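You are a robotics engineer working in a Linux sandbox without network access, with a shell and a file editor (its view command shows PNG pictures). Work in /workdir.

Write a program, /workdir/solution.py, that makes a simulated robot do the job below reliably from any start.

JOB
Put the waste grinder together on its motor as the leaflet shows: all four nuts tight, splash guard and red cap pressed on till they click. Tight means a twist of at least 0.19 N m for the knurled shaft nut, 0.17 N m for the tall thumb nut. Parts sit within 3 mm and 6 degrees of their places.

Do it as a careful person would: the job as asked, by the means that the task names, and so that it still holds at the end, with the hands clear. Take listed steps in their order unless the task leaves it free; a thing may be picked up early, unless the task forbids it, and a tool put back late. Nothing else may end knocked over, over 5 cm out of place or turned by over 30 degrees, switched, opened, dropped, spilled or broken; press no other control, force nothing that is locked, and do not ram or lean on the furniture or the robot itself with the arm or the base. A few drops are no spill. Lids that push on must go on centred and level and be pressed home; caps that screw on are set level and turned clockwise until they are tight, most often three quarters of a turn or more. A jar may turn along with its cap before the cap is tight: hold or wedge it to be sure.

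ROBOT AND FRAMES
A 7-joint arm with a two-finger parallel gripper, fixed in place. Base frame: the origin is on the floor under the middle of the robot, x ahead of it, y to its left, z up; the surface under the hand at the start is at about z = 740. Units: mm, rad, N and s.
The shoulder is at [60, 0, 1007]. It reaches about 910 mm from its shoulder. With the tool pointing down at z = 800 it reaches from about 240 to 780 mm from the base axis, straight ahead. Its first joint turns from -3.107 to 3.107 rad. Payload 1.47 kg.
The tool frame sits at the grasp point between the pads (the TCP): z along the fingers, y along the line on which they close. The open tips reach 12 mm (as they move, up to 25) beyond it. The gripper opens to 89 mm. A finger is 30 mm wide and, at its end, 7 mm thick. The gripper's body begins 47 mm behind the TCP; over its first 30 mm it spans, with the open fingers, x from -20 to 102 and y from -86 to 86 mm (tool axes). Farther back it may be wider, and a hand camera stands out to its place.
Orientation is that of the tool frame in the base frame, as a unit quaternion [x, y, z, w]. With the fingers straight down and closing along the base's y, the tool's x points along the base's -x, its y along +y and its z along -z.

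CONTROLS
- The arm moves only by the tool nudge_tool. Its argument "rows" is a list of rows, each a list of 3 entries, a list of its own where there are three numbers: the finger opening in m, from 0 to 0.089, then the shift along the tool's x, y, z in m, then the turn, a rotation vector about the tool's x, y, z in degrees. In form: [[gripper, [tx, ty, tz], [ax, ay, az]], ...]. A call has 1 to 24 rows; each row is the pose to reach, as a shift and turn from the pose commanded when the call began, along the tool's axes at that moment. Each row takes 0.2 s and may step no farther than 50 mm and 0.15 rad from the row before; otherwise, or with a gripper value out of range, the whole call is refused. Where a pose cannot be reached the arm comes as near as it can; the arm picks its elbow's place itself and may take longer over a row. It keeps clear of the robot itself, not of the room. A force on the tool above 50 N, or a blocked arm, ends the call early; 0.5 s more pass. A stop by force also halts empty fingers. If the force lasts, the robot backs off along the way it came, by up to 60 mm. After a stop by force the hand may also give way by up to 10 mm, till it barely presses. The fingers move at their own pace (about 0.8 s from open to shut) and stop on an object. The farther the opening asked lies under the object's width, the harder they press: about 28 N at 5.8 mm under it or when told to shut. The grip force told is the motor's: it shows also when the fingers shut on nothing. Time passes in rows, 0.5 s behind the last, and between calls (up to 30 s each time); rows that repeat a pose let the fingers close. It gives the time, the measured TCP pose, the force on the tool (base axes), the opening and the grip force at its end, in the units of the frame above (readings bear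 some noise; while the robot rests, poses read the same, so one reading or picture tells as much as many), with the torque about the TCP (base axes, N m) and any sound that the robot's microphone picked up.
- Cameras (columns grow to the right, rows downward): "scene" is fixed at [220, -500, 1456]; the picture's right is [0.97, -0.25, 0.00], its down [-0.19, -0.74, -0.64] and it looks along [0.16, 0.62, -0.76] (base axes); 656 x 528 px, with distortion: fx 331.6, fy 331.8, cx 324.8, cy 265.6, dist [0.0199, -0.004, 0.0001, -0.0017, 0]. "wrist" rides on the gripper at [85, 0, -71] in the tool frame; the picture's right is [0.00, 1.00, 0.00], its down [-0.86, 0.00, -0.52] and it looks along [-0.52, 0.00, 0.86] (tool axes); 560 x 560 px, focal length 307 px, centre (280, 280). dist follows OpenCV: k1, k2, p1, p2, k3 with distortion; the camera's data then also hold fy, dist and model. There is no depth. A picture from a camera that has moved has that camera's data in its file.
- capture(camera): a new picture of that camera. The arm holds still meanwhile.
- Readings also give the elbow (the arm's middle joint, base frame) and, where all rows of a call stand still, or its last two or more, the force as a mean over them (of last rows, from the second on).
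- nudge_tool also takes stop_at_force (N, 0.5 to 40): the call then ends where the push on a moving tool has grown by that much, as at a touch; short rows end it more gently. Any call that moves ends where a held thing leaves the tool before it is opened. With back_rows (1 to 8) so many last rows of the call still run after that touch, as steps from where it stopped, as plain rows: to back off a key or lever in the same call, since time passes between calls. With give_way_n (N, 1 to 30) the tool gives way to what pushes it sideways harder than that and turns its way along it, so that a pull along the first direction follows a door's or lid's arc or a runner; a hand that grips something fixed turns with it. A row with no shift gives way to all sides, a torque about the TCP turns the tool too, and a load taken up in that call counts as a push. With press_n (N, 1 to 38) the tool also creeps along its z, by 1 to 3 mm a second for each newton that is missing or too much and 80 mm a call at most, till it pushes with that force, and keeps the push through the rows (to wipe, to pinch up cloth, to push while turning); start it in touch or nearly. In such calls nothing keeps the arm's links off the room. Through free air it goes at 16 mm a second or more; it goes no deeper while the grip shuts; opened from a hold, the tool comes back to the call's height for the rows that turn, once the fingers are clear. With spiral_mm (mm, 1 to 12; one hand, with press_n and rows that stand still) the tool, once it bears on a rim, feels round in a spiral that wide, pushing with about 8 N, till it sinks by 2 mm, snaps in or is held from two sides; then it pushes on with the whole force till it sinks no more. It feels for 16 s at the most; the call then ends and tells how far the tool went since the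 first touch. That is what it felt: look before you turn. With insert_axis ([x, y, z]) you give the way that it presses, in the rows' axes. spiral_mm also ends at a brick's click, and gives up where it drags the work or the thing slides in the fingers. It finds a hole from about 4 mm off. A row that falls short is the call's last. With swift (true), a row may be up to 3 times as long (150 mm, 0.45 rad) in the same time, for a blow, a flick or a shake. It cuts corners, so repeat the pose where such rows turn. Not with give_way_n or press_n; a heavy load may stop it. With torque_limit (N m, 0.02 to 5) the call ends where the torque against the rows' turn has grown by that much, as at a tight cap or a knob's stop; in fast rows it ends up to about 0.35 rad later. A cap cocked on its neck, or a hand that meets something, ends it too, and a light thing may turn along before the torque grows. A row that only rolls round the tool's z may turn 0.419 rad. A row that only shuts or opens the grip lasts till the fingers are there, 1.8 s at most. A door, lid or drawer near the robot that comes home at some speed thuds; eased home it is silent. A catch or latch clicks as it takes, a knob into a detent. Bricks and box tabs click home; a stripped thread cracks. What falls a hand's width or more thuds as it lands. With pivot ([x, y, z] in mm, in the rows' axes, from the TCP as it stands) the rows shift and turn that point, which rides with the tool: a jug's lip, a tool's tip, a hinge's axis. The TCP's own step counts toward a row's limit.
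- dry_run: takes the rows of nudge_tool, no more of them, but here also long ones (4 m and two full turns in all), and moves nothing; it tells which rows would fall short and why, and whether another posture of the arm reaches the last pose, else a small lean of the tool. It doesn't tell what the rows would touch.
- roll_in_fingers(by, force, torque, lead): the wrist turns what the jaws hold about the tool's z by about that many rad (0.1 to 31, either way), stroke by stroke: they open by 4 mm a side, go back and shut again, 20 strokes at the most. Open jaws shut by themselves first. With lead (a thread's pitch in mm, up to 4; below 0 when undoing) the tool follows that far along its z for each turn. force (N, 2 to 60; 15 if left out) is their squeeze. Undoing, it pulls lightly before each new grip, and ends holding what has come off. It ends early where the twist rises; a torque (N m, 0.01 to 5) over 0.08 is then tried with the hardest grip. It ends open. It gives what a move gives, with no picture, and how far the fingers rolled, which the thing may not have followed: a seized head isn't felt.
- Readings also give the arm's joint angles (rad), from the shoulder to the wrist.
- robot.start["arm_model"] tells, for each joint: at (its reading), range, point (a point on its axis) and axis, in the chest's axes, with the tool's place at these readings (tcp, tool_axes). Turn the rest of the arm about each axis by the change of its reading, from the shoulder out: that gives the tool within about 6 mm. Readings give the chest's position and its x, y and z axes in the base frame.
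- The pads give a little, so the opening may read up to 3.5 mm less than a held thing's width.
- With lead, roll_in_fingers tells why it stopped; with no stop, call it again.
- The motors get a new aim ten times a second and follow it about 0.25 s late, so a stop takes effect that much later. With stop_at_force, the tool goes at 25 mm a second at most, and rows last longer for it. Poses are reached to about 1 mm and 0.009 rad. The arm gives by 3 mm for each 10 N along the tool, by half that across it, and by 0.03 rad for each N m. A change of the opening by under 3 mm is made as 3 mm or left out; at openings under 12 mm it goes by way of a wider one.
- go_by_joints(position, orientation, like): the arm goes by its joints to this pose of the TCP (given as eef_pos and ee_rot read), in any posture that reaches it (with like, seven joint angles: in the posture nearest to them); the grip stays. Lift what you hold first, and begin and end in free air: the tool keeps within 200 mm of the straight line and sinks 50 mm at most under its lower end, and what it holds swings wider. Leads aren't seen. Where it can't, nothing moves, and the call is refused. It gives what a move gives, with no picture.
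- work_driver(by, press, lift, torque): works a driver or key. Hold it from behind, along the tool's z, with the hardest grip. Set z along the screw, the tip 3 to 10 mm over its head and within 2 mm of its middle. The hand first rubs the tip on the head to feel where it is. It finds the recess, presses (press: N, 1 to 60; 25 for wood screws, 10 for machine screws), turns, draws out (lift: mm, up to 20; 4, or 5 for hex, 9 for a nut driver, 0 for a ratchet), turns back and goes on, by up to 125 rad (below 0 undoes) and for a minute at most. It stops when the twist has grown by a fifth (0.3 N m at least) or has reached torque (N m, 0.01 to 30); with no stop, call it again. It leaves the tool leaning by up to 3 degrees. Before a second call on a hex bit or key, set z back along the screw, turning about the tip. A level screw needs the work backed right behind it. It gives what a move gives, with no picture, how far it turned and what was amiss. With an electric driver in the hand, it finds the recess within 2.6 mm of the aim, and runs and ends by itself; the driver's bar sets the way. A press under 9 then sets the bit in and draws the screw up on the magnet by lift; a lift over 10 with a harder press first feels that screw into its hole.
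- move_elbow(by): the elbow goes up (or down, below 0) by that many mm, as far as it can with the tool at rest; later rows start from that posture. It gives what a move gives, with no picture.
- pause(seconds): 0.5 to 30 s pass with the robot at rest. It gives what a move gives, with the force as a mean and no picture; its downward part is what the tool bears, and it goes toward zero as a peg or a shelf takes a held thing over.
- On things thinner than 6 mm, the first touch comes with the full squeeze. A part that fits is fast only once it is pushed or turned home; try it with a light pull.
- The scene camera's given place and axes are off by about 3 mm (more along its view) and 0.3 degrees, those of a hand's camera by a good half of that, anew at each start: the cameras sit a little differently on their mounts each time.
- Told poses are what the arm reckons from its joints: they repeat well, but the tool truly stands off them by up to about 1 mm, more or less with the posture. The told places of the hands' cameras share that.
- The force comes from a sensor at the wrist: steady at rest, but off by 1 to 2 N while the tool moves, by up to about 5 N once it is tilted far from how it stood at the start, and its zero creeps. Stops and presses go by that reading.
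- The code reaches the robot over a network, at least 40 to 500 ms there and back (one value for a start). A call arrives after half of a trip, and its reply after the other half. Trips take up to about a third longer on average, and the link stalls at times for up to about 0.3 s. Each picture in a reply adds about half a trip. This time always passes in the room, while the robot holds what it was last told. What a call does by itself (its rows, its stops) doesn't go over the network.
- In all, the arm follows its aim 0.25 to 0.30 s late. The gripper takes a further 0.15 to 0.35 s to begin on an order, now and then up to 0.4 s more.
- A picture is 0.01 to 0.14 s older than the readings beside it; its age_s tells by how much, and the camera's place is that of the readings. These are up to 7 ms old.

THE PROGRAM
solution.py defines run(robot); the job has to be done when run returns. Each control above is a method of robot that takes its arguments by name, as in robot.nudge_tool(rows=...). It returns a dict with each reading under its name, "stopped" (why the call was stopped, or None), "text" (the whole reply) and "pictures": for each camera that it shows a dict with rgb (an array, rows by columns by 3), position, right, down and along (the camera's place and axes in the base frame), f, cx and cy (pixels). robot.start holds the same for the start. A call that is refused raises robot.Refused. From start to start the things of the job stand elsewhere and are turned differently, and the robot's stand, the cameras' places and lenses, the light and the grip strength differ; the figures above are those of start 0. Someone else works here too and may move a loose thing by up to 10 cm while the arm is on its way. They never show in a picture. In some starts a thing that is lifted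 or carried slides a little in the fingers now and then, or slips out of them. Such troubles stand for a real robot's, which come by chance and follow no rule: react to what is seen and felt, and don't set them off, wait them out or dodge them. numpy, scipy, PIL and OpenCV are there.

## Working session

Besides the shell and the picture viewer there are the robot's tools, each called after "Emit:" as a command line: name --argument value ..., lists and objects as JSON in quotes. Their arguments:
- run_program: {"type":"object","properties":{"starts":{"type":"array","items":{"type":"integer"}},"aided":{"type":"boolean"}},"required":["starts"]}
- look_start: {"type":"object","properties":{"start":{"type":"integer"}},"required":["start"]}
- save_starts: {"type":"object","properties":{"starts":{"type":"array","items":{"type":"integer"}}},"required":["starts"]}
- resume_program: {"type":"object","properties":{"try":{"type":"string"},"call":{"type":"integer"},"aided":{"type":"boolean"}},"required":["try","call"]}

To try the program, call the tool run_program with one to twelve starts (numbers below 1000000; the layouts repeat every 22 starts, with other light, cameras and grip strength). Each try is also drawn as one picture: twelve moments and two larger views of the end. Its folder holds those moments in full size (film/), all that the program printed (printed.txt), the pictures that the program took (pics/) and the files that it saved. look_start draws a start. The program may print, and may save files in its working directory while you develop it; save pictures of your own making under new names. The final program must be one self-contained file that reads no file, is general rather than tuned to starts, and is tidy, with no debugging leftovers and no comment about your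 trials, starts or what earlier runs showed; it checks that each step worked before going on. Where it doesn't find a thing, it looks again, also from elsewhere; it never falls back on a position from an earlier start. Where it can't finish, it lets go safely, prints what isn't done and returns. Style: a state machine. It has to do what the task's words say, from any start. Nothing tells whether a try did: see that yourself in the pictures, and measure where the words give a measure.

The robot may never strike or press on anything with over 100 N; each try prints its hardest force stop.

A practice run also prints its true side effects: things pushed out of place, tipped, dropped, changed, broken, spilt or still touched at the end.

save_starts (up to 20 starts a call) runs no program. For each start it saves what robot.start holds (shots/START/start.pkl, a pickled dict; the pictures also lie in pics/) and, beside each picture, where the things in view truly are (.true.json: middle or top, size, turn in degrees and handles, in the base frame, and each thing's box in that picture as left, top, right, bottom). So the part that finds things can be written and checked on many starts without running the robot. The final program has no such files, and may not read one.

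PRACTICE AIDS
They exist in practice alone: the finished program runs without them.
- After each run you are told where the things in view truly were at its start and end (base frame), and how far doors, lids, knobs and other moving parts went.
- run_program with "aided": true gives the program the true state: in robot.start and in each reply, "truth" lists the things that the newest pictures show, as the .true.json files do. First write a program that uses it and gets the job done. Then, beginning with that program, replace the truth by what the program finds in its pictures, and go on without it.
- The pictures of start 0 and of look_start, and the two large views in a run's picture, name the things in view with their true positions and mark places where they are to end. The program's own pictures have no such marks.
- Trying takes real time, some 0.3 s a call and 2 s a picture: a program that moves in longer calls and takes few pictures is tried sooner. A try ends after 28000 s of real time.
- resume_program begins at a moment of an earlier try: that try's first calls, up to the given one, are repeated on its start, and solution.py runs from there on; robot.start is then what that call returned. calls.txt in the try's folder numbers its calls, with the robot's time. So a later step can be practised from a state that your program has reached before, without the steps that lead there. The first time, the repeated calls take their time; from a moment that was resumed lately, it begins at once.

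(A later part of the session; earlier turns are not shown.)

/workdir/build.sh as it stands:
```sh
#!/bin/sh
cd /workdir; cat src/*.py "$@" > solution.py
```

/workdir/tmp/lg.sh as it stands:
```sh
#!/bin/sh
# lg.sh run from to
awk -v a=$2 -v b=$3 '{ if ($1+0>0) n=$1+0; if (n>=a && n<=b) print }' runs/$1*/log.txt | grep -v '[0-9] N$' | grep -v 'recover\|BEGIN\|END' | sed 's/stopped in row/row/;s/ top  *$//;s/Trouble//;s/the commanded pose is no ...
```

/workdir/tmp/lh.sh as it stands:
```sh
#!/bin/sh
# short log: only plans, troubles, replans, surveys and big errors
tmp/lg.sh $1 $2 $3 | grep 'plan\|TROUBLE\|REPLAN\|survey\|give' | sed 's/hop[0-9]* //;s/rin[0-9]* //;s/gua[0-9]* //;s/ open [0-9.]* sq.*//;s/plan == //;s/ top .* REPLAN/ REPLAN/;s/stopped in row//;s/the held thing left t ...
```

Emit:
run_program --starts '[59,45,49,55,57,60,61,47,50,52,53,54]' --aided true

```text
start 59: the program ran to its end; ended at 34 s after 16 calls; force stops 0; side effects: none; picture: runs/028_start59/film.png
truly, at the start (base frame, mm): shaft seal middle [351.0, -280.0, 744.0], turned -56.0 degrees; shaft spacer middle [33.0, -491.0, 745.0], turned -114.0 degrees; spinning plate middle [190.0, -595.0, 748.0], turned -84.0 degrees; swivel lug middle [304.0, -382.0, 746.0], turned 66.0 degrees; swivel lug middle [337.0, -334.0, 746.0], turned 121.0 degrees; grind ring middle [370.0, -635.0, 760.0], turned -147.0 degrees; grinder hopper middle [624.0, -332.0, 781.0], turned -124.0 degrees; knurled shaft nut middle [284.0, -245.0, 748.0], turned 153.0 degrees; tall thumb nut middle [139.0, -447.0, 755.0], turned 127.0 degrees; tall thumb nut middle [68.0, -550.0, 751.0], turned -150.0 degrees; tall thumb nut middle [300.0, -486.0, 750.0], turned 91.0 degrees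; splash guard middle [453.0, -154.0, 748.0], turned 63.0 degrees; inlet cap middle [523.0, -83.0, 749.0], turned 121.0 degrees
truly, at the end (base frame, mm): shaft seal middle [351.0, -280.0, 744.0], turned -56.0 degrees; shaft spacer middle [33.0, -491.0, 745.0], turned -114.0 degrees; spinning plate middle [190.0, -595.0, 748.0], turned -84.0 degrees; swivel lug middle [304.0, -382.0, 746.0], turned 66.0 degrees; swivel lug middle [337.0, -334.0, 746.0], turned 121.0 degrees; grind ring middle [370.0, -635.0, 760.0], turned -147.0 degrees; grinder hopper middle [624.0, -332.0, 781.0], turned -124.0 degrees; knurled shaft nut middle [284.0, -245.0, 748.0], turned 153.0 degrees; tall thumb nut middle [139.0, -447.0, 755.0], turned 127.0 degrees; tall thumb nut middle [68.0, -550.0, 751.0], turned -150.0 degrees; tall thumb nut middle [300.0, -486.0, 750.0], turned 91.0 degrees; splash guard middle [453.0, -154.0, 748.0], turned 63.0 degrees; inlet cap middle [523.0, -83.0, 749.0], turned 121.0 degrees; grinder motor middle [429.0, -430.0, 814.0], turned -135.0 degrees; nut holder middle [164.0, -441.0, 751.0], turned -120.0 degrees; leaflet middle [589.0, -689.0, 873.0], turned -137.0 degrees

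start 45: the program ran to its end; ended at 32 s after 15 calls; force stops 0; side effects: none; picture: runs/028_start45/film.png
truly, at the start (base frame, mm): shaft seal middle [365.0, 312.0, 744.0], turned 147.0 degrees; shaft spacer middle [545.0, 661.0, 745.0], turned 12.0 degrees; spinning plate middle [569.0, 373.0, 748.0], turned -151.0 degrees; swivel lug middle [388.0, 267.0, 746.0], turned -81.0 degrees; swivel lug middle [317.0, 369.0, 746.0], turned 93.0 degrees; grind ring middle [761.0, 413.0, 760.0], turned 30.0 degrees; grinder hopper middle [316.0, 685.0, 781.0], turned 44.0 degrees; knurled shaft nut middle [399.0, 397.0, 748.0], turned -91.0 degrees; tall thumb nut middle [644.0, 243.0, 750.0], turned -62.0 degrees; tall thumb nut middle [302.0, 442.0, 751.0], turned 21.0 degrees; tall thumb nut middle [729.0, 278.0, 751.0], turned -30.0 degrees; splash guard middle [160.0, 596.0, 748.0], turned 48.0 degrees; inlet cap middle [319.0, 495.0, 749.0], turned 128.0 degrees; grinder motor middle [465.0, 536.0, 814.0], turned -45.0 degrees; nut holder middle [497.0, 250.0, 751.0], turned -45.0 degrees
truly, at the end (base frame, mm): shaft seal middle [365.0, 312.0, 744.0], turned 147.0 degrees; shaft spacer middle [545.0, 661.0, 745.0], turned 12.0 degrees; spinning plate middle [569.0, 373.0, 748.0], turned -151.0 degrees; swivel lug middle [388.0, 267.0, 746.0], turned -81.0 degrees; swivel lug middle [317.0, 369.0, 746.0], turned 93.0 degrees; grind ring middle [761.0, 413.0, 760.0], turned 30.0 degrees; grinder hopper middle [316.0, 685.0, 781.0], turned 44.0 degrees; knurled shaft nut middle [399.0, 397.0, 748.0], turned -91.0 degrees; tall thumb nut middle [644.0, 243.0, 750.0], turned -62.0 degrees; tall thumb nut middle [302.0, 442.0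, 751.0], turned 21.0 degrees; tall thumb nut middle [729.0, 278.0, 751.0], turned -30.0 degrees; splash guard middle [160.0, 596.0, 748.0], turned 48.0 degrees; inlet cap middle [319.0, 495.0, 749.0], turned 128.0 degrees; grinder motor middle [465.0, 536.0, 814.0], turned -45.0 degrees; leaflet middle [628.0, 792.0, 873.0], turned -50.0 degrees; nut holder middle [497.0, 250.0, 751.0], turned -45.0 degrees

start 49: the program ran to its end; ended at 36 s after 15 calls; force stops 0; side effects: none; picture: runs/028_start49/film.png
truly, at the start (base frame, mm): shaft seal middle [445.0, 341.0, 744.0], turned -130.0 degrees; shaft spacer middle [265.0, 416.0, 745.0], turned -35.0 degrees; spinning plate middle [675.0, 315.0, 748.0], turned -32.0 degrees; swivel lug middle [629.0, 210.0, 746.0], turned 15.0 degrees; swivel lug middle [354.0, 420.0, 746.0], turned -108.0 degrees; grind ring middle [853.0, 337.0, 760.0], turned -50.0 degrees; grinder hopper middle [421.0, 646.0, 781.0], turned -41.0 degrees; knurled shaft nut middle [782.0, 234.0, 748.0], turned -100.0 degrees; tall thumb nut middle [423.0, 248.0, 750.0], turned -83.0 degrees; tall thumb nut middle [509.0, 297.0, 750.0], turned -122.0 degrees; tall thumb nut middle [624.0, 99.0, 750.0], turned 163.0 degrees; splash guard middle [292.0, 514.0, 748.0], turned 159.0 degrees; inlet cap middle [389.0, 450.0, 749.0], turned 141.0 degrees; nut holder middle [568.0, 179.0, 751.0], turned -45.0 degrees; housing seal middle [713.0, 41.0, 743.0], turned -45.0 degrees
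truly, at the end (base frame, mm): shaft seal middle [445.0, 341.0, 744.0], turned -130.0 degrees; shaft spacer middle [265.0, 416.0, 745.0], turned -35.0 degrees; spinning plate middle [675.0, 315.0, 748.0], turned -32.0 degrees; swivel lug middle [629.0, 210.0, 746.0], turned 15.0 degrees; swivel lug middle [354.0, 420.0, 746.0], turned -108.0 degrees; grind ring middle [853.0, 337.0, 760.0], turned -50.0 degrees; grinder hopper middle [421.0, 646.0, 781.0], turned -41.0 degrees; knurled shaft nut middle [782.0, 234.0, 748.0], turned -100.0 degrees; tall thumb nut middle [423.0, 248.0, 750.0], turned -83.0 degrees; tall thumb nut middle [509.0, 297.0, 750.0], turned -122.0 degrees; tall thumb nut middle [624.0, 99.0, 750.0], turned 163.0 degrees; splash guard middle [292.0, 514.0, 748.0], turned 159.0 degrees; inlet cap middle [389.0, 450.0, 749.0], turned 141.0 degrees; grinder motor middle [536.0, 465.0, 814.0], turned -45.0 degrees; leaflet middle [713.0, 679.0, 873.0], turned -40.0 degrees; nut holder middle [568.0, 179.0, 751.0], turned -45.0 degrees

start 55: the program ran to its end; ended at 35 s after 15 calls; force stops 0; side effects: none; picture: runs/028_start55/film.png
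truly, at the start (base frame, mm): shaft seal middle [321.0, 437.0, 744.0], turned 25.0 degrees; shaft spacer middle [500.0, 460.0, 745.0], turned -158.0 degrees; spinning plate middle [537.0, 351.0, 748.0], turned 39.0 degrees; swivel lug middle [168.0, 492.0, 746.0], turned -10.0 degrees; swivel lug middle [545.0, 177.0, 746.0], turned -65.0 degrees; grind ring middle [655.0, 487.0, 760.0], turned -35.0 degrees; grinder hopper middle [321.0, 768.0, 781.0], turned -160.0 degrees; knurled shaft nut middle [281.0, 539.0, 748.0], turned 123.0 degrees; tall thumb nut middle [216.0, 540.0, 750.0], turned -52.0 degrees; tall thumb nut middle [586.0, 248.0, 750.0], turned 146.0 degrees; tall thumb nut middle [362.0, 337.0, 751.0], turned -73.0 degrees; splash guard middle [120.0, 627.0, 748.0], turned -43.0 degrees; inlet cap middle [229.0, 480.0, 749.0], turned 112.0 degrees; nut holder middle [462.0, 285.0, 751.0], turned -45.0 degrees; housing seal middle [607.0, 147.0, 743.0], turned -45.0 degrees; inlet elbow middle [690.0, 237.0, 755.0], turned -45.0 degrees
truly, at the end (base frame, mm): shaft seal middle [321.0, 437.0, 744.0], turned 25.0 degrees; shaft spacer middle [500.0, 460.0, 745.0], turned -158.0 degrees; spinning plate middle [537.0, 351.0, 748.0], turned 39.0 degrees; swivel lug middle [168.0, 492.0, 746.0], turned -10.0 degrees; grind ring middle [655.0, 487.0, 760.0], turned -35.0 degrees; grinder hopper middle [321.0, 768.0, 781.0], turned -160.0 degrees; knurled shaft nut middle [281.0, 539.0, 748.0], turned 123.0 degrees; tall thumb nut middle [216.0, 540.0, 750.0], turned -52.0 degrees; tall thumb nut middle [586.0, 248.0, 750.0], turned 146.0 degrees; splash guard middle [120.0, 627.0, 748.0], turned -43.0 degrees; inlet cap middle [229.0, 480.0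, 749.0], turned 112.0 degrees; grinder motor middle [430.0, 571.0, 814.0], turned -45.0 degrees; nut holder middle [462.0, 285.0, 751.0], turned -45.0 degrees; leaflet middle [654.0, 792.0, 873.0], turned -45.0 degrees; resin cartridge middle [769.0, 324.0, 795.0], turned -45.0 degrees

start 57: the program ran to its end; ended at 30 s after 15 calls; force stops 0; side effects: none; picture: runs/028_start57/film.png
truly, at the start (base frame, mm): shaft seal middle [380.0, 240.0, 744.0], turned 148.0 degrees; shaft spacer middle [323.0, 230.0, 745.0], turned 30.0 degrees; spinning plate middle [501.0, 204.0, 748.0], turned -45.0 degrees; swivel lug middle [253.0, 330.0, 746.0], turned 40.0 degrees; swivel lug middle [303.0, 284.0, 746.0], turned 120.0 degrees; grind ring middle [616.0, 307.0, 760.0], turned 170.0 degrees; grinder hopper middle [287.0, 587.0, 781.0], turned -43.0 degrees; knurled shaft nut middle [537.0, 86.0, 748.0], turned 72.0 degrees; tall thumb nut middle [417.0, 139.0, 755.0], turned 72.0 degrees; tall thumb nut middle [646.0, 162.0, 751.0], turned 168.0 degrees; tall thumb nut middle [310.0, 180.0, 751.0], turned 99.0 degrees; splash guard middle [163.0, 411.0, 748.0], turned -27.0 degrees; inlet cap middle [234.0, 276.0, 749.0], turned -65.0 degrees; grinder motor middle [394.0, 394.0, 814.0], turned -45.0 degrees; leaflet middle [524.0, 657.0, 873.0], turned -48.0 degrees
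truly, at the end (base frame, mm): shaft seal middle [380.0, 240.0, 744.0], turned 148.0 degrees; shaft spacer middle [323.0, 230.0, 745.0], turned 30.0 degrees; spinning plate middle [501.0, 204.0, 748.0], turned -45.0 degrees; swivel lug middle [253.0, 330.0, 746.0], turned 40.0 degrees; swivel lug middle [303.0, 284.0, 746.0], turned 120.0 degrees; grind ring middle [616.0, 307.0, 760.0], turned 170.0 degrees; grinder hopper middle [287.0, 587.0, 781.0], turned -43.0 degrees; knurled shaft nut middle [537.0, 86.0, 748.0], turned 72.0 degrees; tall thumb nut middle [417.0, 139.0, 755.0], turned 72.0 degrees; tall thumb nut middle [646.0, 162.0, 751.0], turned 168.0 degrees; tall thumb nut middle [310.0, 180.0, 751.0], turned 99.0 degrees; splash guard middle [163.0, 411.0, 748.0], turned -27.0 degrees; inlet cap middle [234.0, 276.0, 749.0], turned -65.0 degrees; grinder motor middle [394.0, 394.0, 814.0], turned -45.0 degrees; leaflet middle [524.0, 657.0, 873.0], turned -48.0 degrees; nut holder middle [419.0, 94.0, 751.0], turned -32.0 degrees

start 60: the program ran to its end; ended at 34 s after 15 calls; force stops 0; side effects: none; picture: runs/028_start60/film.png
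truly, at the start (base frame, mm): shaft seal middle [358.0, 389.0, 744.0], turned 6.0 degrees; shaft spacer middle [529.0, 404.0, 745.0], turned 79.0 degrees; spinning plate middle [584.0, 274.0, 748.0], turned 153.0 degrees; swivel lug middle [300.0, 345.0, 746.0], turned -88.0 degrees; swivel lug middle [239.0, 576.0, 746.0], turned -165.0 degrees; grind ring middle [629.0, 453.0, 760.0], turned -48.0 degrees; grinder hopper middle [354.0, 722.0, 781.0], turned -41.0 degrees; knurled shaft nut middle [403.0, 293.0, 748.0], turned 44.0 degrees; tall thumb nut middle [255.0, 383.0, 751.0], turned 163.0 degrees; tall thumb nut middle [471.0, 325.0, 751.0], turned -83.0 degrees; tall thumb nut middle [417.0, 342.0, 750.0], turned 145.0 degrees; splash guard middle [132.0, 585.0, 748.0], turned 38.0 degrees; inlet cap middle [314.0, 563.0, 749.0], turned 146.0 degrees; grinder motor middle [430.0, 500.0, 814.0], turned -45.0 degrees; nut holder middle [462.0, 214.0, 751.0], turned -45.0 degrees
truly, at the end (base frame, mm): shaft seal middle [358.0, 389.0, 744.0], turned 6.0 degrees; shaft spacer middle [529.0, 404.0, 745.0], turned 79.0 degrees; spinning plate middle [584.0, 274.0, 748.0], turned 153.0 degrees; swivel lug middle [300.0, 345.0, 746.0], turned -88.0 degrees; swivel lug middle [239.0, 576.0, 746.0], turned -165.0 degrees; grind ring middle [629.0, 453.0, 760.0], turned -48.0 degrees; grinder hopper middle [354.0, 722.0, 781.0], turned -41.0 degrees; knurled shaft nut middle [403.0, 293.0, 748.0], turned 44.0 degrees; tall thumb nut middle [255.0, 383.0, 751.0], turned 163.0 degrees; tall thumb nut middle [471.0, 325.0, 751.0], turned -83.0 degrees; tall thumb nut middle [417.0, 342.0, 750.0], turned 145.0 degrees; splash guard middle [132.0, 585.0,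 748.0], turned 38.0 degrees; inlet cap middle [314.0, 563.0, 749.0], turned 146.0 degrees; grinder motor middle [430.0, 500.0, 814.0], turned -45.0 degrees; nut holder middle [462.0, 214.0, 751.0], turned -45.0 degrees; leaflet middle [674.0, 719.0, 873.0], turned -45.0 degrees

start 61: the program ran to its end; ended at 31 s after 15 calls; force stops 0; side effects: none; picture: runs/028_start61/film.png
truly, at the start (base frame, mm): shaft seal middle [258.0, 444.0, 744.0], turned -7.0 degrees; shaft spacer middle [412.0, 190.0, 745.0], turned 37.0 degrees; spinning plate middle [571.0, 274.0, 748.0], turned -45.0 degrees; swivel lug middle [298.0, 392.0, 746.0], turned -77.0 degrees; swivel lug middle [317.0, 514.0, 746.0], turned 102.0 degrees; grind ring middle [696.0, 355.0, 760.0], turned -68.0 degrees; grinder hopper middle [362.0, 656.0, 781.0], turned -40.0 degrees; knurled shaft nut middle [399.0, 272.0, 748.0], turned -78.0 degrees; tall thumb nut middle [658.0, 183.0, 751.0], turned -100.0 degrees; tall thumb nut middle [571.0, 81.0, 750.0], turned -136.0 degrees; tall thumb nut middle [546.0, 209.0, 750.0], turned 30.0 degrees; splash guard middle [182.0, 548.0, 748.0], turned -56.0 degrees; inlet cap middle [365.0, 341.0, 749.0], turned -29.0 degrees; grinder motor middle [465.0, 465.0, 814.0], turned -45.0 degrees
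truly, at the end (base frame, mm): shaft seal middle [258.0, 444.0, 744.0], turned -7.0 degrees; shaft spacer middle [412.0, 190.0, 745.0], turned 37.0 degrees; spinning plate middle [571.0, 274.0, 748.0], turned -45.0 degrees; swivel lug middle [298.0, 392.0, 746.0], turned -77.0 degrees; swivel lug middle [317.0, 514.0, 746.0], turned 102.0 degrees; grind ring middle [696.0, 355.0, 760.0], turned -68.0 degrees; grinder hopper middle [362.0, 656.0, 781.0], turned -40.0 degrees; knurled shaft nut middle [399.0, 272.0, 748.0], turned -78.0 degrees; tall thumb nut middle [658.0, 183.0, 751.0], turned -100.0 degrees; tall thumb nut middle [571.0, 81.0, 750.0], turned -136.0 degrees; tall thumb nut middle [546.0, 209.0, 750.0], turned 30.0 degrees; splash guard middle [182.0, 548.0, 748.0], turned -56.0 degrees; inlet cap middle [365.0, 341.0, 749.0], turned -29.0 degrees; grinder motor middle [465.0, 465.0, 814.0], turned -45.0 degrees; nut holder middle [497.0, 179.0, 751.0], turned -45.0 degrees; leaflet middle [721.0, 667.0, 873.0], turned -46.0 degrees

start 47: the program ran to its end; ended at 30 s after 15 calls; force stops 0; side effects: none; picture: runs/028_start47/film.png
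truly, at the start (base frame, mm): shaft seal middle [310.0, 183.0, 744.0], turned -11.0 degrees; shaft spacer middle [321.0, 279.0, 745.0], turned 95.0 degrees; spinning plate middle [444.0, -57.0, 748.0], turned -91.0 degrees; swivel lug middle [290.0, 379.0, 746.0], turned -95.0 degrees; swivel lug middle [369.0, 199.0, 746.0], turned 8.0 degrees; grind ring middle [608.0, -79.0, 760.0], turned -113.0 degrees; grinder hopper middle [577.0, 396.0, 781.0], turned -78.0 degrees; knurled shaft nut middle [621.0, 33.0, 748.0], turned -59.0 degrees; tall thumb nut middle [328.0, 67.0, 750.0], turned -168.0 degrees; tall thumb nut middle [342.0, -206.0, 750.0], turned 168.0 degrees; tall thumb nut middle [260.0, -202.0, 750.0], turned -99.0 degrees; splash guard middle [379.0, 403.0, 748.0], turned 39.0 degrees; inlet cap middle [363.0, 18.0, 749.0], turned 8.0 degrees; grinder motor middle [507.0, 150.0, 814.0], turned -90.0 degrees
truly, at the end (base frame, mm): shaft seal middle [310.0, 183.0, 744.0], turned -11.0 degrees; shaft spacer middle [321.0, 279.0, 745.0], turned 95.0 degrees; spinning plate middle [444.0, -57.0, 748.0], turned -91.0 degrees; swivel lug middle [290.0, 379.0, 746.0], turned -95.0 degrees; swivel lug middle [369.0, 199.0, 746.0], turned 8.0 degrees; grind ring middle [608.0, -79.0, 760.0], turned -113.0 degrees; grinder hopper middle [577.0, 396.0, 781.0], turned -78.0 degrees; knurled shaft nut middle [621.0, 33.0, 748.0], turned -59.0 degrees; tall thumb nut middle [328.0, 67.0, 750.0], turned -168.0 degrees; tall thumb nut middle [342.0, -206.0, 750.0], turned 168.0 degrees; tall thumb nut middle [260.0, -202.0, 750.0], turned -99.0 degrees; splash guard middle [379.0, 403.0, 748.0], turned 39.0 degrees; inlet cap middle [363.0, 18.0, 749.0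], turned 8.0 degrees; grinder motor middle [507.0, 150.0, 814.0], turned -90.0 degrees; leaflet middle [800.0, 225.0, 873.0], turned -93.0 degrees; nut holder middle [328.0, -75.0, 751.0], turned -90.0 degrees

start 50: the program ran to its end; ended at 34 s after 15 calls; force stops 0; side effects: none; picture: runs/028_start50/film.png
truly, at the start (base frame, mm): shaft seal middle [560.0, -83.0, 744.0], turned -76.0 degrees; shaft spacer middle [755.0, 69.0, 745.0], turned -79.0 degrees; spinning plate middle [529.0, -201.0, 748.0], turned 72.0 degrees; swivel lug middle [410.0, 4.0, 746.0], turned -16.0 degrees; swivel lug middle [426.0, -277.0, 746.0], turned 151.0 degrees; grind ring middle [709.0, -227.0, 760.0], turned -18.0 degrees; grinder hopper middle [664.0, 261.0, 781.0], turned -86.0 degrees; knurled shaft nut middle [395.0, 63.0, 748.0], turned 68.0 degrees; tall thumb nut middle [495.0, 32.0, 750.0], turned 154.0 degrees; tall thumb nut middle [461.0, 163.0, 751.0], turned 144.0 degrees; tall thumb nut middle [382.0, -181.0, 750.0], turned -58.0 degrees; splash guard middle [477.0, 308.0, 748.0], turned 75.0 degrees; inlet cap middle [412.0, 143.0, 749.0], turned -6.0 degrees; nut holder middle [430.0, -175.0, 751.0], turned -90.0 degrees; grinder motor middle [607.0, 50.0, 814.0], turned -90.0 degrees
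truly, at the end (base frame, mm): shaft seal middle [560.0, -83.0, 744.0], turned -76.0 degrees; shaft spacer middle [755.0, 69.0, 745.0], turned -79.0 degrees; spinning plate middle [529.0, -201.0, 748.0], turned 72.0 degrees; swivel lug middle [410.0, 4.0, 746.0], turned -16.0 degrees; swivel lug middle [426.0, -277.0, 746.0], turned 151.0 degrees; grind ring middle [709.0, -227.0, 760.0], turned -18.0 degrees; grinder hopper middle [664.0, 261.0, 781.0], turned -86.0 degrees; knurled shaft nut middle [395.0, 63.0, 748.0], turned 68.0 degrees; tall thumb nut middle [495.0, 32.0, 750.0], turned 154.0 degrees; tall thumb nut middle [461.0, 163.0, 751.0], turned 144.0 degrees; tall thumb nut middle [382.0, -181.0, 750.0], turned -58.0 degrees; splash guard middle [477.0, 308.0, 748.0], turned 75.0 degrees; inlet cap middle [412.0, 143.0, 749.0], turned -6.0 degrees; grinder motor middle [607.0, 50.0, 814.0], turned -90.0 degrees; nut holder middle [430.0, -175.0, 751.0], turned -90.0 degrees; leaflet middle [915.0, 7.0, 873.0], turned -87.0 degrees

start 52: the program ran to its end; ended at 30 s after 15 calls; force stops 0; side effects: none; picture: runs/028_start52/film.png
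truly, at the start (base frame, mm): shaft seal middle [291.0, 169.0, 744.0], turned 142.0 degrees; shaft spacer middle [463.0, 238.0, 745.0], turned -89.0 degrees; spinning plate middle [462.0, -285.0, 748.0], turned 7.0 degrees; swivel lug middle [452.0, 170.0, 746.0], turned -25.0 degrees; swivel lug middle [359.0, -97.0, 746.0], turned -51.0 degrees; grind ring middle [600.0, -196.0, 760.0], turned 178.0 degrees; grinder hopper middle [585.0, 232.0, 781.0], turned 1.0 degrees; knurled shaft nut middle [397.0, 75.0, 748.0], turned -100.0 degrees; tall thumb nut middle [300.0, -7.0, 750.0], turned 143.0 degrees; tall thumb nut middle [342.0, -325.0, 750.0], turned 151.0 degrees; tall thumb nut middle [479.0, -176.0, 750.0], turned -177.0 degrees; splash guard middle [350.0, 272.0, 748.0], turned 179.0 degrees; inlet cap middle [327.0, 109.0, 749.0], turned -99.0 degrees; grinder motor middle [507.0, 0.0, 814.0], turned -90.0 degrees; nut holder middle [328.0, -225.0, 751.0], turned -90.0 degrees
truly, at the end (base frame, mm): shaft seal middle [291.0, 169.0, 744.0], turned 142.0 degrees; shaft spacer middle [463.0, 238.0, 745.0], turned -89.0 degrees; spinning plate middle [462.0, -285.0, 748.0], turned 7.0 degrees; swivel lug middle [452.0, 170.0, 746.0], turned -25.0 degrees; swivel lug middle [359.0, -97.0, 746.0], turned -51.0 degrees; grind ring middle [600.0, -196.0, 760.0], turned 178.0 degrees; grinder hopper middle [585.0, 232.0, 781.0], turned 1.0 degrees; knurled shaft nut middle [397.0, 75.0, 748.0], turned -100.0 degrees; tall thumb nut middle [300.0, -7.0, 750.0], turned 143.0 degrees; tall thumb nut middle [342.0, -325.0, 750.0], turned 151.0 degrees; tall thumb nut middle [479.0, -176.0, 750.0], turned -177.0 degrees; splash guard middle [350.0, 272.0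, 748.0], turned 179.0 degrees; inlet cap middle [327.0, 109.0, 749.0], turned -99.0 degrees; grinder motor middle [507.0, 0.0, 814.0], turned -90.0 degrees; nut holder middle [328.0, -225.0, 751.0], turned -90.0 degrees; leaflet middle [803.0, -121.0, 873.0], turned -86.0 degrees

start 53: the program ran to its end; ended at 36 s after 15 calls; force stops 0; side effects: none; picture: runs/028_start53/film.png
truly, at the start (base frame, mm): shaft seal middle [332.0, 345.0, 744.0], turned -143.0 degrees; shaft spacer middle [460.0, 638.0, 745.0], turned 80.0 degrees; spinning plate middle [494.0, 303.0, 748.0], turned -48.0 degrees; swivel lug middle [134.0, 443.0, 746.0], turned 27.0 degrees; swivel lug middle [257.0, 340.0, 746.0], turned -16.0 degrees; grind ring middle [664.0, 367.0, 760.0], turned -35.0 degrees; grinder hopper middle [256.0, 703.0, 781.0], turned -42.0 degrees; knurled shaft nut middle [481.0, 579.0, 748.0], turned -107.0 degrees; tall thumb nut middle [170.0, 389.0, 750.0], turned 152.0 degrees; tall thumb nut middle [542.0, 195.0, 750.0], turned 178.0 degrees; tall thumb nut middle [587.0, 459.0, 750.0], turned -166.0 degrees; splash guard middle [142.0, 586.0, 748.0], turned -68.0 degrees; inlet cap middle [230.0, 459.0, 749.0], turned -43.0 degrees; grinder motor middle [359.0, 500.0, 814.0], turned -45.0 degrees
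truly, at the end (base frame, mm): shaft seal middle [332.0, 345.0, 744.0], turned -143.0 degrees; shaft spacer middle [460.0, 638.0, 745.0], turned 80.0 degrees; spinning plate middle [494.0, 303.0, 748.0], turned -48.0 degrees; swivel lug middle [134.0, 443.0, 746.0], turned 27.0 degrees; swivel lug middle [257.0, 340.0, 746.0], turned -16.0 degrees; grind ring middle [664.0, 367.0, 760.0], turned -35.0 degrees; grinder hopper middle [256.0, 703.0, 781.0], turned -42.0 degrees; knurled shaft nut middle [481.0, 579.0, 748.0], turned -107.0 degrees; tall thumb nut middle [170.0, 389.0, 750.0], turned 152.0 degrees; tall thumb nut middle [542.0, 195.0, 750.0], turned 178.0 degrees; tall thumb nut middle [587.0, 459.0, 750.0], turned -166.0 degrees; splash guard middle [142.0, 586.0, 748.0], turned -68.0 degrees; inlet cap middle [230.0, 459.0, 749.0], turned -43.0 degrees; grinder motor middle [359.0, 500.0, 814.0], turned -45.0 degrees; nut holder middle [391.0, 214.0, 751.0], turned -45.0 degrees; leaflet middle [635.0, 669.0, 873.0], turned -46.0 degrees

start 54: the program ran to its end; ended at 34 s after 15 calls; force stops 0; side effects: none; picture: runs/028_start54/film.png
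truly, at the start (base frame, mm): shaft seal middle [168.0, 366.0, 744.0], turned -18.0 degrees; shaft spacer middle [270.0, 349.0, 745.0], turned -36.0 degrees; spinning plate middle [524.0, 175.0, 748.0], turned -31.0 degrees; swivel lug middle [275.0, 288.0, 746.0], turned -113.0 degrees; swivel lug middle [276.0, 435.0, 746.0], turned 128.0 degrees; grind ring middle [607.0, 290.0, 760.0], turned 133.0 degrees; grinder hopper middle [333.0, 560.0, 781.0], turned -49.0 degrees; knurled shaft nut middle [409.0, 210.0, 748.0], turned 96.0 degrees; tall thumb nut middle [599.0, 53.0, 750.0], turned -120.0 degrees; tall thumb nut middle [367.0, 124.0, 750.0], turned -76.0 degrees; tall thumb nut middle [350.0, 227.0, 751.0], turned 151.0 degrees; splash guard middle [81.0, 439.0, 748.0], turned 18.0 degrees; inlet cap middle [538.0, 429.0, 749.0], turned 61.0 degrees; grinder motor middle [430.0, 359.0, 814.0], turned -45.0 degrees; nut holder middle [462.0, 73.0, 751.0], turned -45.0 degrees; leaflet middle [724.0, 501.0, 873.0], turned -46.0 degrees
truly, at the end (base frame, mm): shaft seal middle [168.0, 366.0, 744.0], turned -18.0 degrees; shaft spacer middle [270.0, 349.0, 745.0], turned -36.0 degrees; spinning plate middle [524.0, 175.0, 748.0], turned -31.0 degrees; swivel lug middle [275.0, 288.0, 746.0], turned -113.0 degrees; swivel lug middle [276.0, 435.0, 746.0], turned 128.0 degrees; grind ring middle [607.0, 290.0, 760.0], turned 133.0 degrees; grinder hopper middle [333.0, 560.0, 781.0], turned -49.0 degrees; knurled shaft nut middle [409.0, 210.0, 748.0], turned 96.0 degrees; tall thumb nut middle [599.0, 53.0, 750.0], turned -120.0 degrees; tall thumb nut middle [367.0, 124.0, 750.0], turned -76.0 degrees; tall thumb nut middle [350.0, 227.0, 751.0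], turned 151.0 degrees; splash guard middle [81.0, 439.0, 748.0], turned 18.0 degrees; inlet cap middle [538.0, 429.0, 749.0], turned 61.0 degrees; grinder motor middle [430.0, 359.0, 814.0], turned -45.0 degrees; nut holder middle [462.0, 73.0, 751.0], turned -45.0 degrees; leaflet middle [724.0, 501.0, 873.0], turned -46.0 degrees
```

```bash
cd /workdir; for d in runs/028_*; do echo ${d: -2} $(grep -v 'BEGIN\|END' $d/log.txt | sed 's/  */ /g' | cut -c1-200); done
```

```text
45 spot True 72/707(0) 70/788(1) 68/596(3) 68/772(3) 49/671(0) 48/785(1) 46/743(3) 45/603(3) 44/614(20) 43/695(19) 41/775(20) 40/767(15) 37/620(20) 37/698(19) 36/7 1 find_motor 0.60 [455. 525.4 740. -0. -0. 44.9] [-1. -0.9 1.2 -0.4 0.1 0.2] ERR[0.4 -0.2 0.0] yaw-0.1 (6s)
47 spot True 77/312(1) 70/754(0) 70/755(0) 68/766(4) 68/767(4) 66/372(1) 66/665(2) 65/664(2) 44/767(19) 43/702(17) 41/765(20) 41/758(16) 40/457(8) 39/770(14) 38/35 1 find_motor 0.65 [493.5 150.2 740. 0. 0. 0.1] [ 2. -0.9 -3. -0.5 -0.2 -0.2] ERR[1.3 0.2 -0.0] yaw0.1 (6s)
49 spot True 72/777(0) 72/346(1) 49/789(0) 48/410(1) 42/780(20) 39/787(20) 38/458(20) 36/783(147) 35/784(146) 33/771(596) 32/787(597) 32/701(463) 32/479(21) 27/785 1 find_motor 0.63 [525.7 454.3 740. -0. -0. 45.4] [ 1. -0.9 -1.5 -0.3 -0. -0. ] ERR[0.0 -0.2 -0.0] yaw0.4 (6s)
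50 spot True 68/770(0) 68/770(0) 68/387(5) 67/773(2) 67/773(2) 63/775(2) 63/775(2) 60/465(5) 45/764(15) 43/767(15) 43/770(15) 43/775(15) 41/774(13) 40/764(13) 34/4 1 find_motor 0.60 [593.1 49.7 740. -0. -0. 0.1] [-1.8 0.4 0.7 -0.5 0.1 0.2] ERR[0.9 -0.3 0.0] yaw0.1 (6s)
52 spot True 69/778(0) 68/778(0) 67/768(1) 67/768(1) 67/765(2) 67/765(1) 67/765(2) 66/765(1) 29/788(185) 27/787(176) 26/659(201) 25/767(190) 25/764(196) 25/772(197 1 find_motor 0.63 [492.7 -0.5 740. 0. 0. -0.3] [ 0.2 -0.4 -2.2 -0.5 0.2 0.1] ERR[0.4 -0.6 -0.0] yaw-0.3 (6s)
53 spot True 69/723(0) 66/778(1) 64/774(2) 59/771(2) 46/633(0) 43/760(2) 42/762(15) 41/791(16) 41/788(2) 41/793(1) 38/702(15) 38/774(16) 35/784(16) 35/788(15) 34/7 1 find_motor 0.59 [348.9 490.5 740. -0. -0. 44.7] [ 1.1 0.6 -2. -0.4 -0.1 -0. ] ERR[0.4 0.8 -0.0] yaw-0.3 (6s)
54 spot True 71/785(0) 69/771(1) 68/771(2) 68/784(1) 44/761(1) 44/759(3) 41/785(0) 41/776(2) 32/774(569) 30/776(569) 25/795(202) 24/736(176) 24/783(170) 24/741(165 1 find_motor 0.62 [420. 349. 740. -0. -0. 44.9] [-0.5 -0.6 -0.2 -0.5 0.1 0.1] ERR[0.4 0.4 0.0] yaw-0.1 (6s)
55 spot True 70/487(0) 66/773(0) 65/675(0) 48/562(0) 47/488(20) 46/629(1) 45/653(20) 43/769(20) 41/789(1) 38/640(21) 33/787(180) 33/789(21) 33/574(20) 33/788(604) 1 find_motor 0.62 [419.1 561.3 740. -0. -0. 45.2] [-2. -2.1 -0.5 -0.4 0. 0.1] ERR[-0.6 0.7 0.0] yaw0.2 (6s)
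57 spot True 65/786(0) 65/775(1) 65/783(1) 61/770(2) 41/762(13) 38/754(1) 38/785(1) 38/772(1) 38/785(0) 32/771(13) 31/772(140) 31/700(575) 30/786(159) 29/775(575) 1 find_motor 0.57 [384.6 383.7 740. -0. -0. 45.1] [-0.9 0.4 -1.7 -0.4 0. 0.1] ERR[1.0 0.2 -0.0] yaw0.1 (6s)
59 spot True 70/739(0) 65/765(3) 49/790(0) 45/779(3) 45/745(18) 44/768(19) 40/791(19) 35/789(19) 29/777(198) 26/502(190) 24/792(96) 23/778(192) 22/536(192) 22/778( 1 find_motor 0.66 [ 419.8 -419. 740. -0. -0. -45.2] [-0.2 -2. -3.3 -0.1 0.2 0.1] ERR[1.2 0.5 -0.0] yaw-0.2 (6s)
60 spot True 62/790(0) 61/516(3) 59/415(3) 58/633(6) 42/765(18) 41/520(15) 40/642(7) 40/516(3) 38/773(196) 38/652(12) 38/789(0) 36/782(194) 36/479(3) 35/513(18) 33 1 find_motor 0.62 [419.3 490.1 740. -0. 0. 45.2] [ 0.2 -0.2 -4.4 -0.8 0. -0. ] ERR[-0.3 0.6 -0.0] yaw0.2 (6s)
61 spot True 66/775(0) 65/619(0) 65/725(1) 60/775(1) 43/687(0) 42/710(17) 42/591(16) 41/765(17) 41/579(0) 40/787(0) 37/789(16) 36/794(0) 36/714(17) 35/593(15) 35/7 1 find_motor 0.58 [454.8 453.7 740. -0. 0. 44.9] [-2. 0.6 -4.9 -0.3 0.1 0.2] ERR[0.3 -0.9 -0.0] yaw-0.2 (6s)
```

```bash
cd /workdir && sed -i "s/| grep -v '\[0-9\] N\$' //" tmp/lg.sh && sed -i 's/TROUBLE\\|REPLAN/TROUBLE\\|REFUSED\\|leant\\|POSTURE\\|REPLAN/' tmp/lh.sh && ./build.sh dev/aid.py dev/log.py; python3 -m pyflakes src/*.py 2>/dev/null | head -3
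```

```text
(no output)
```

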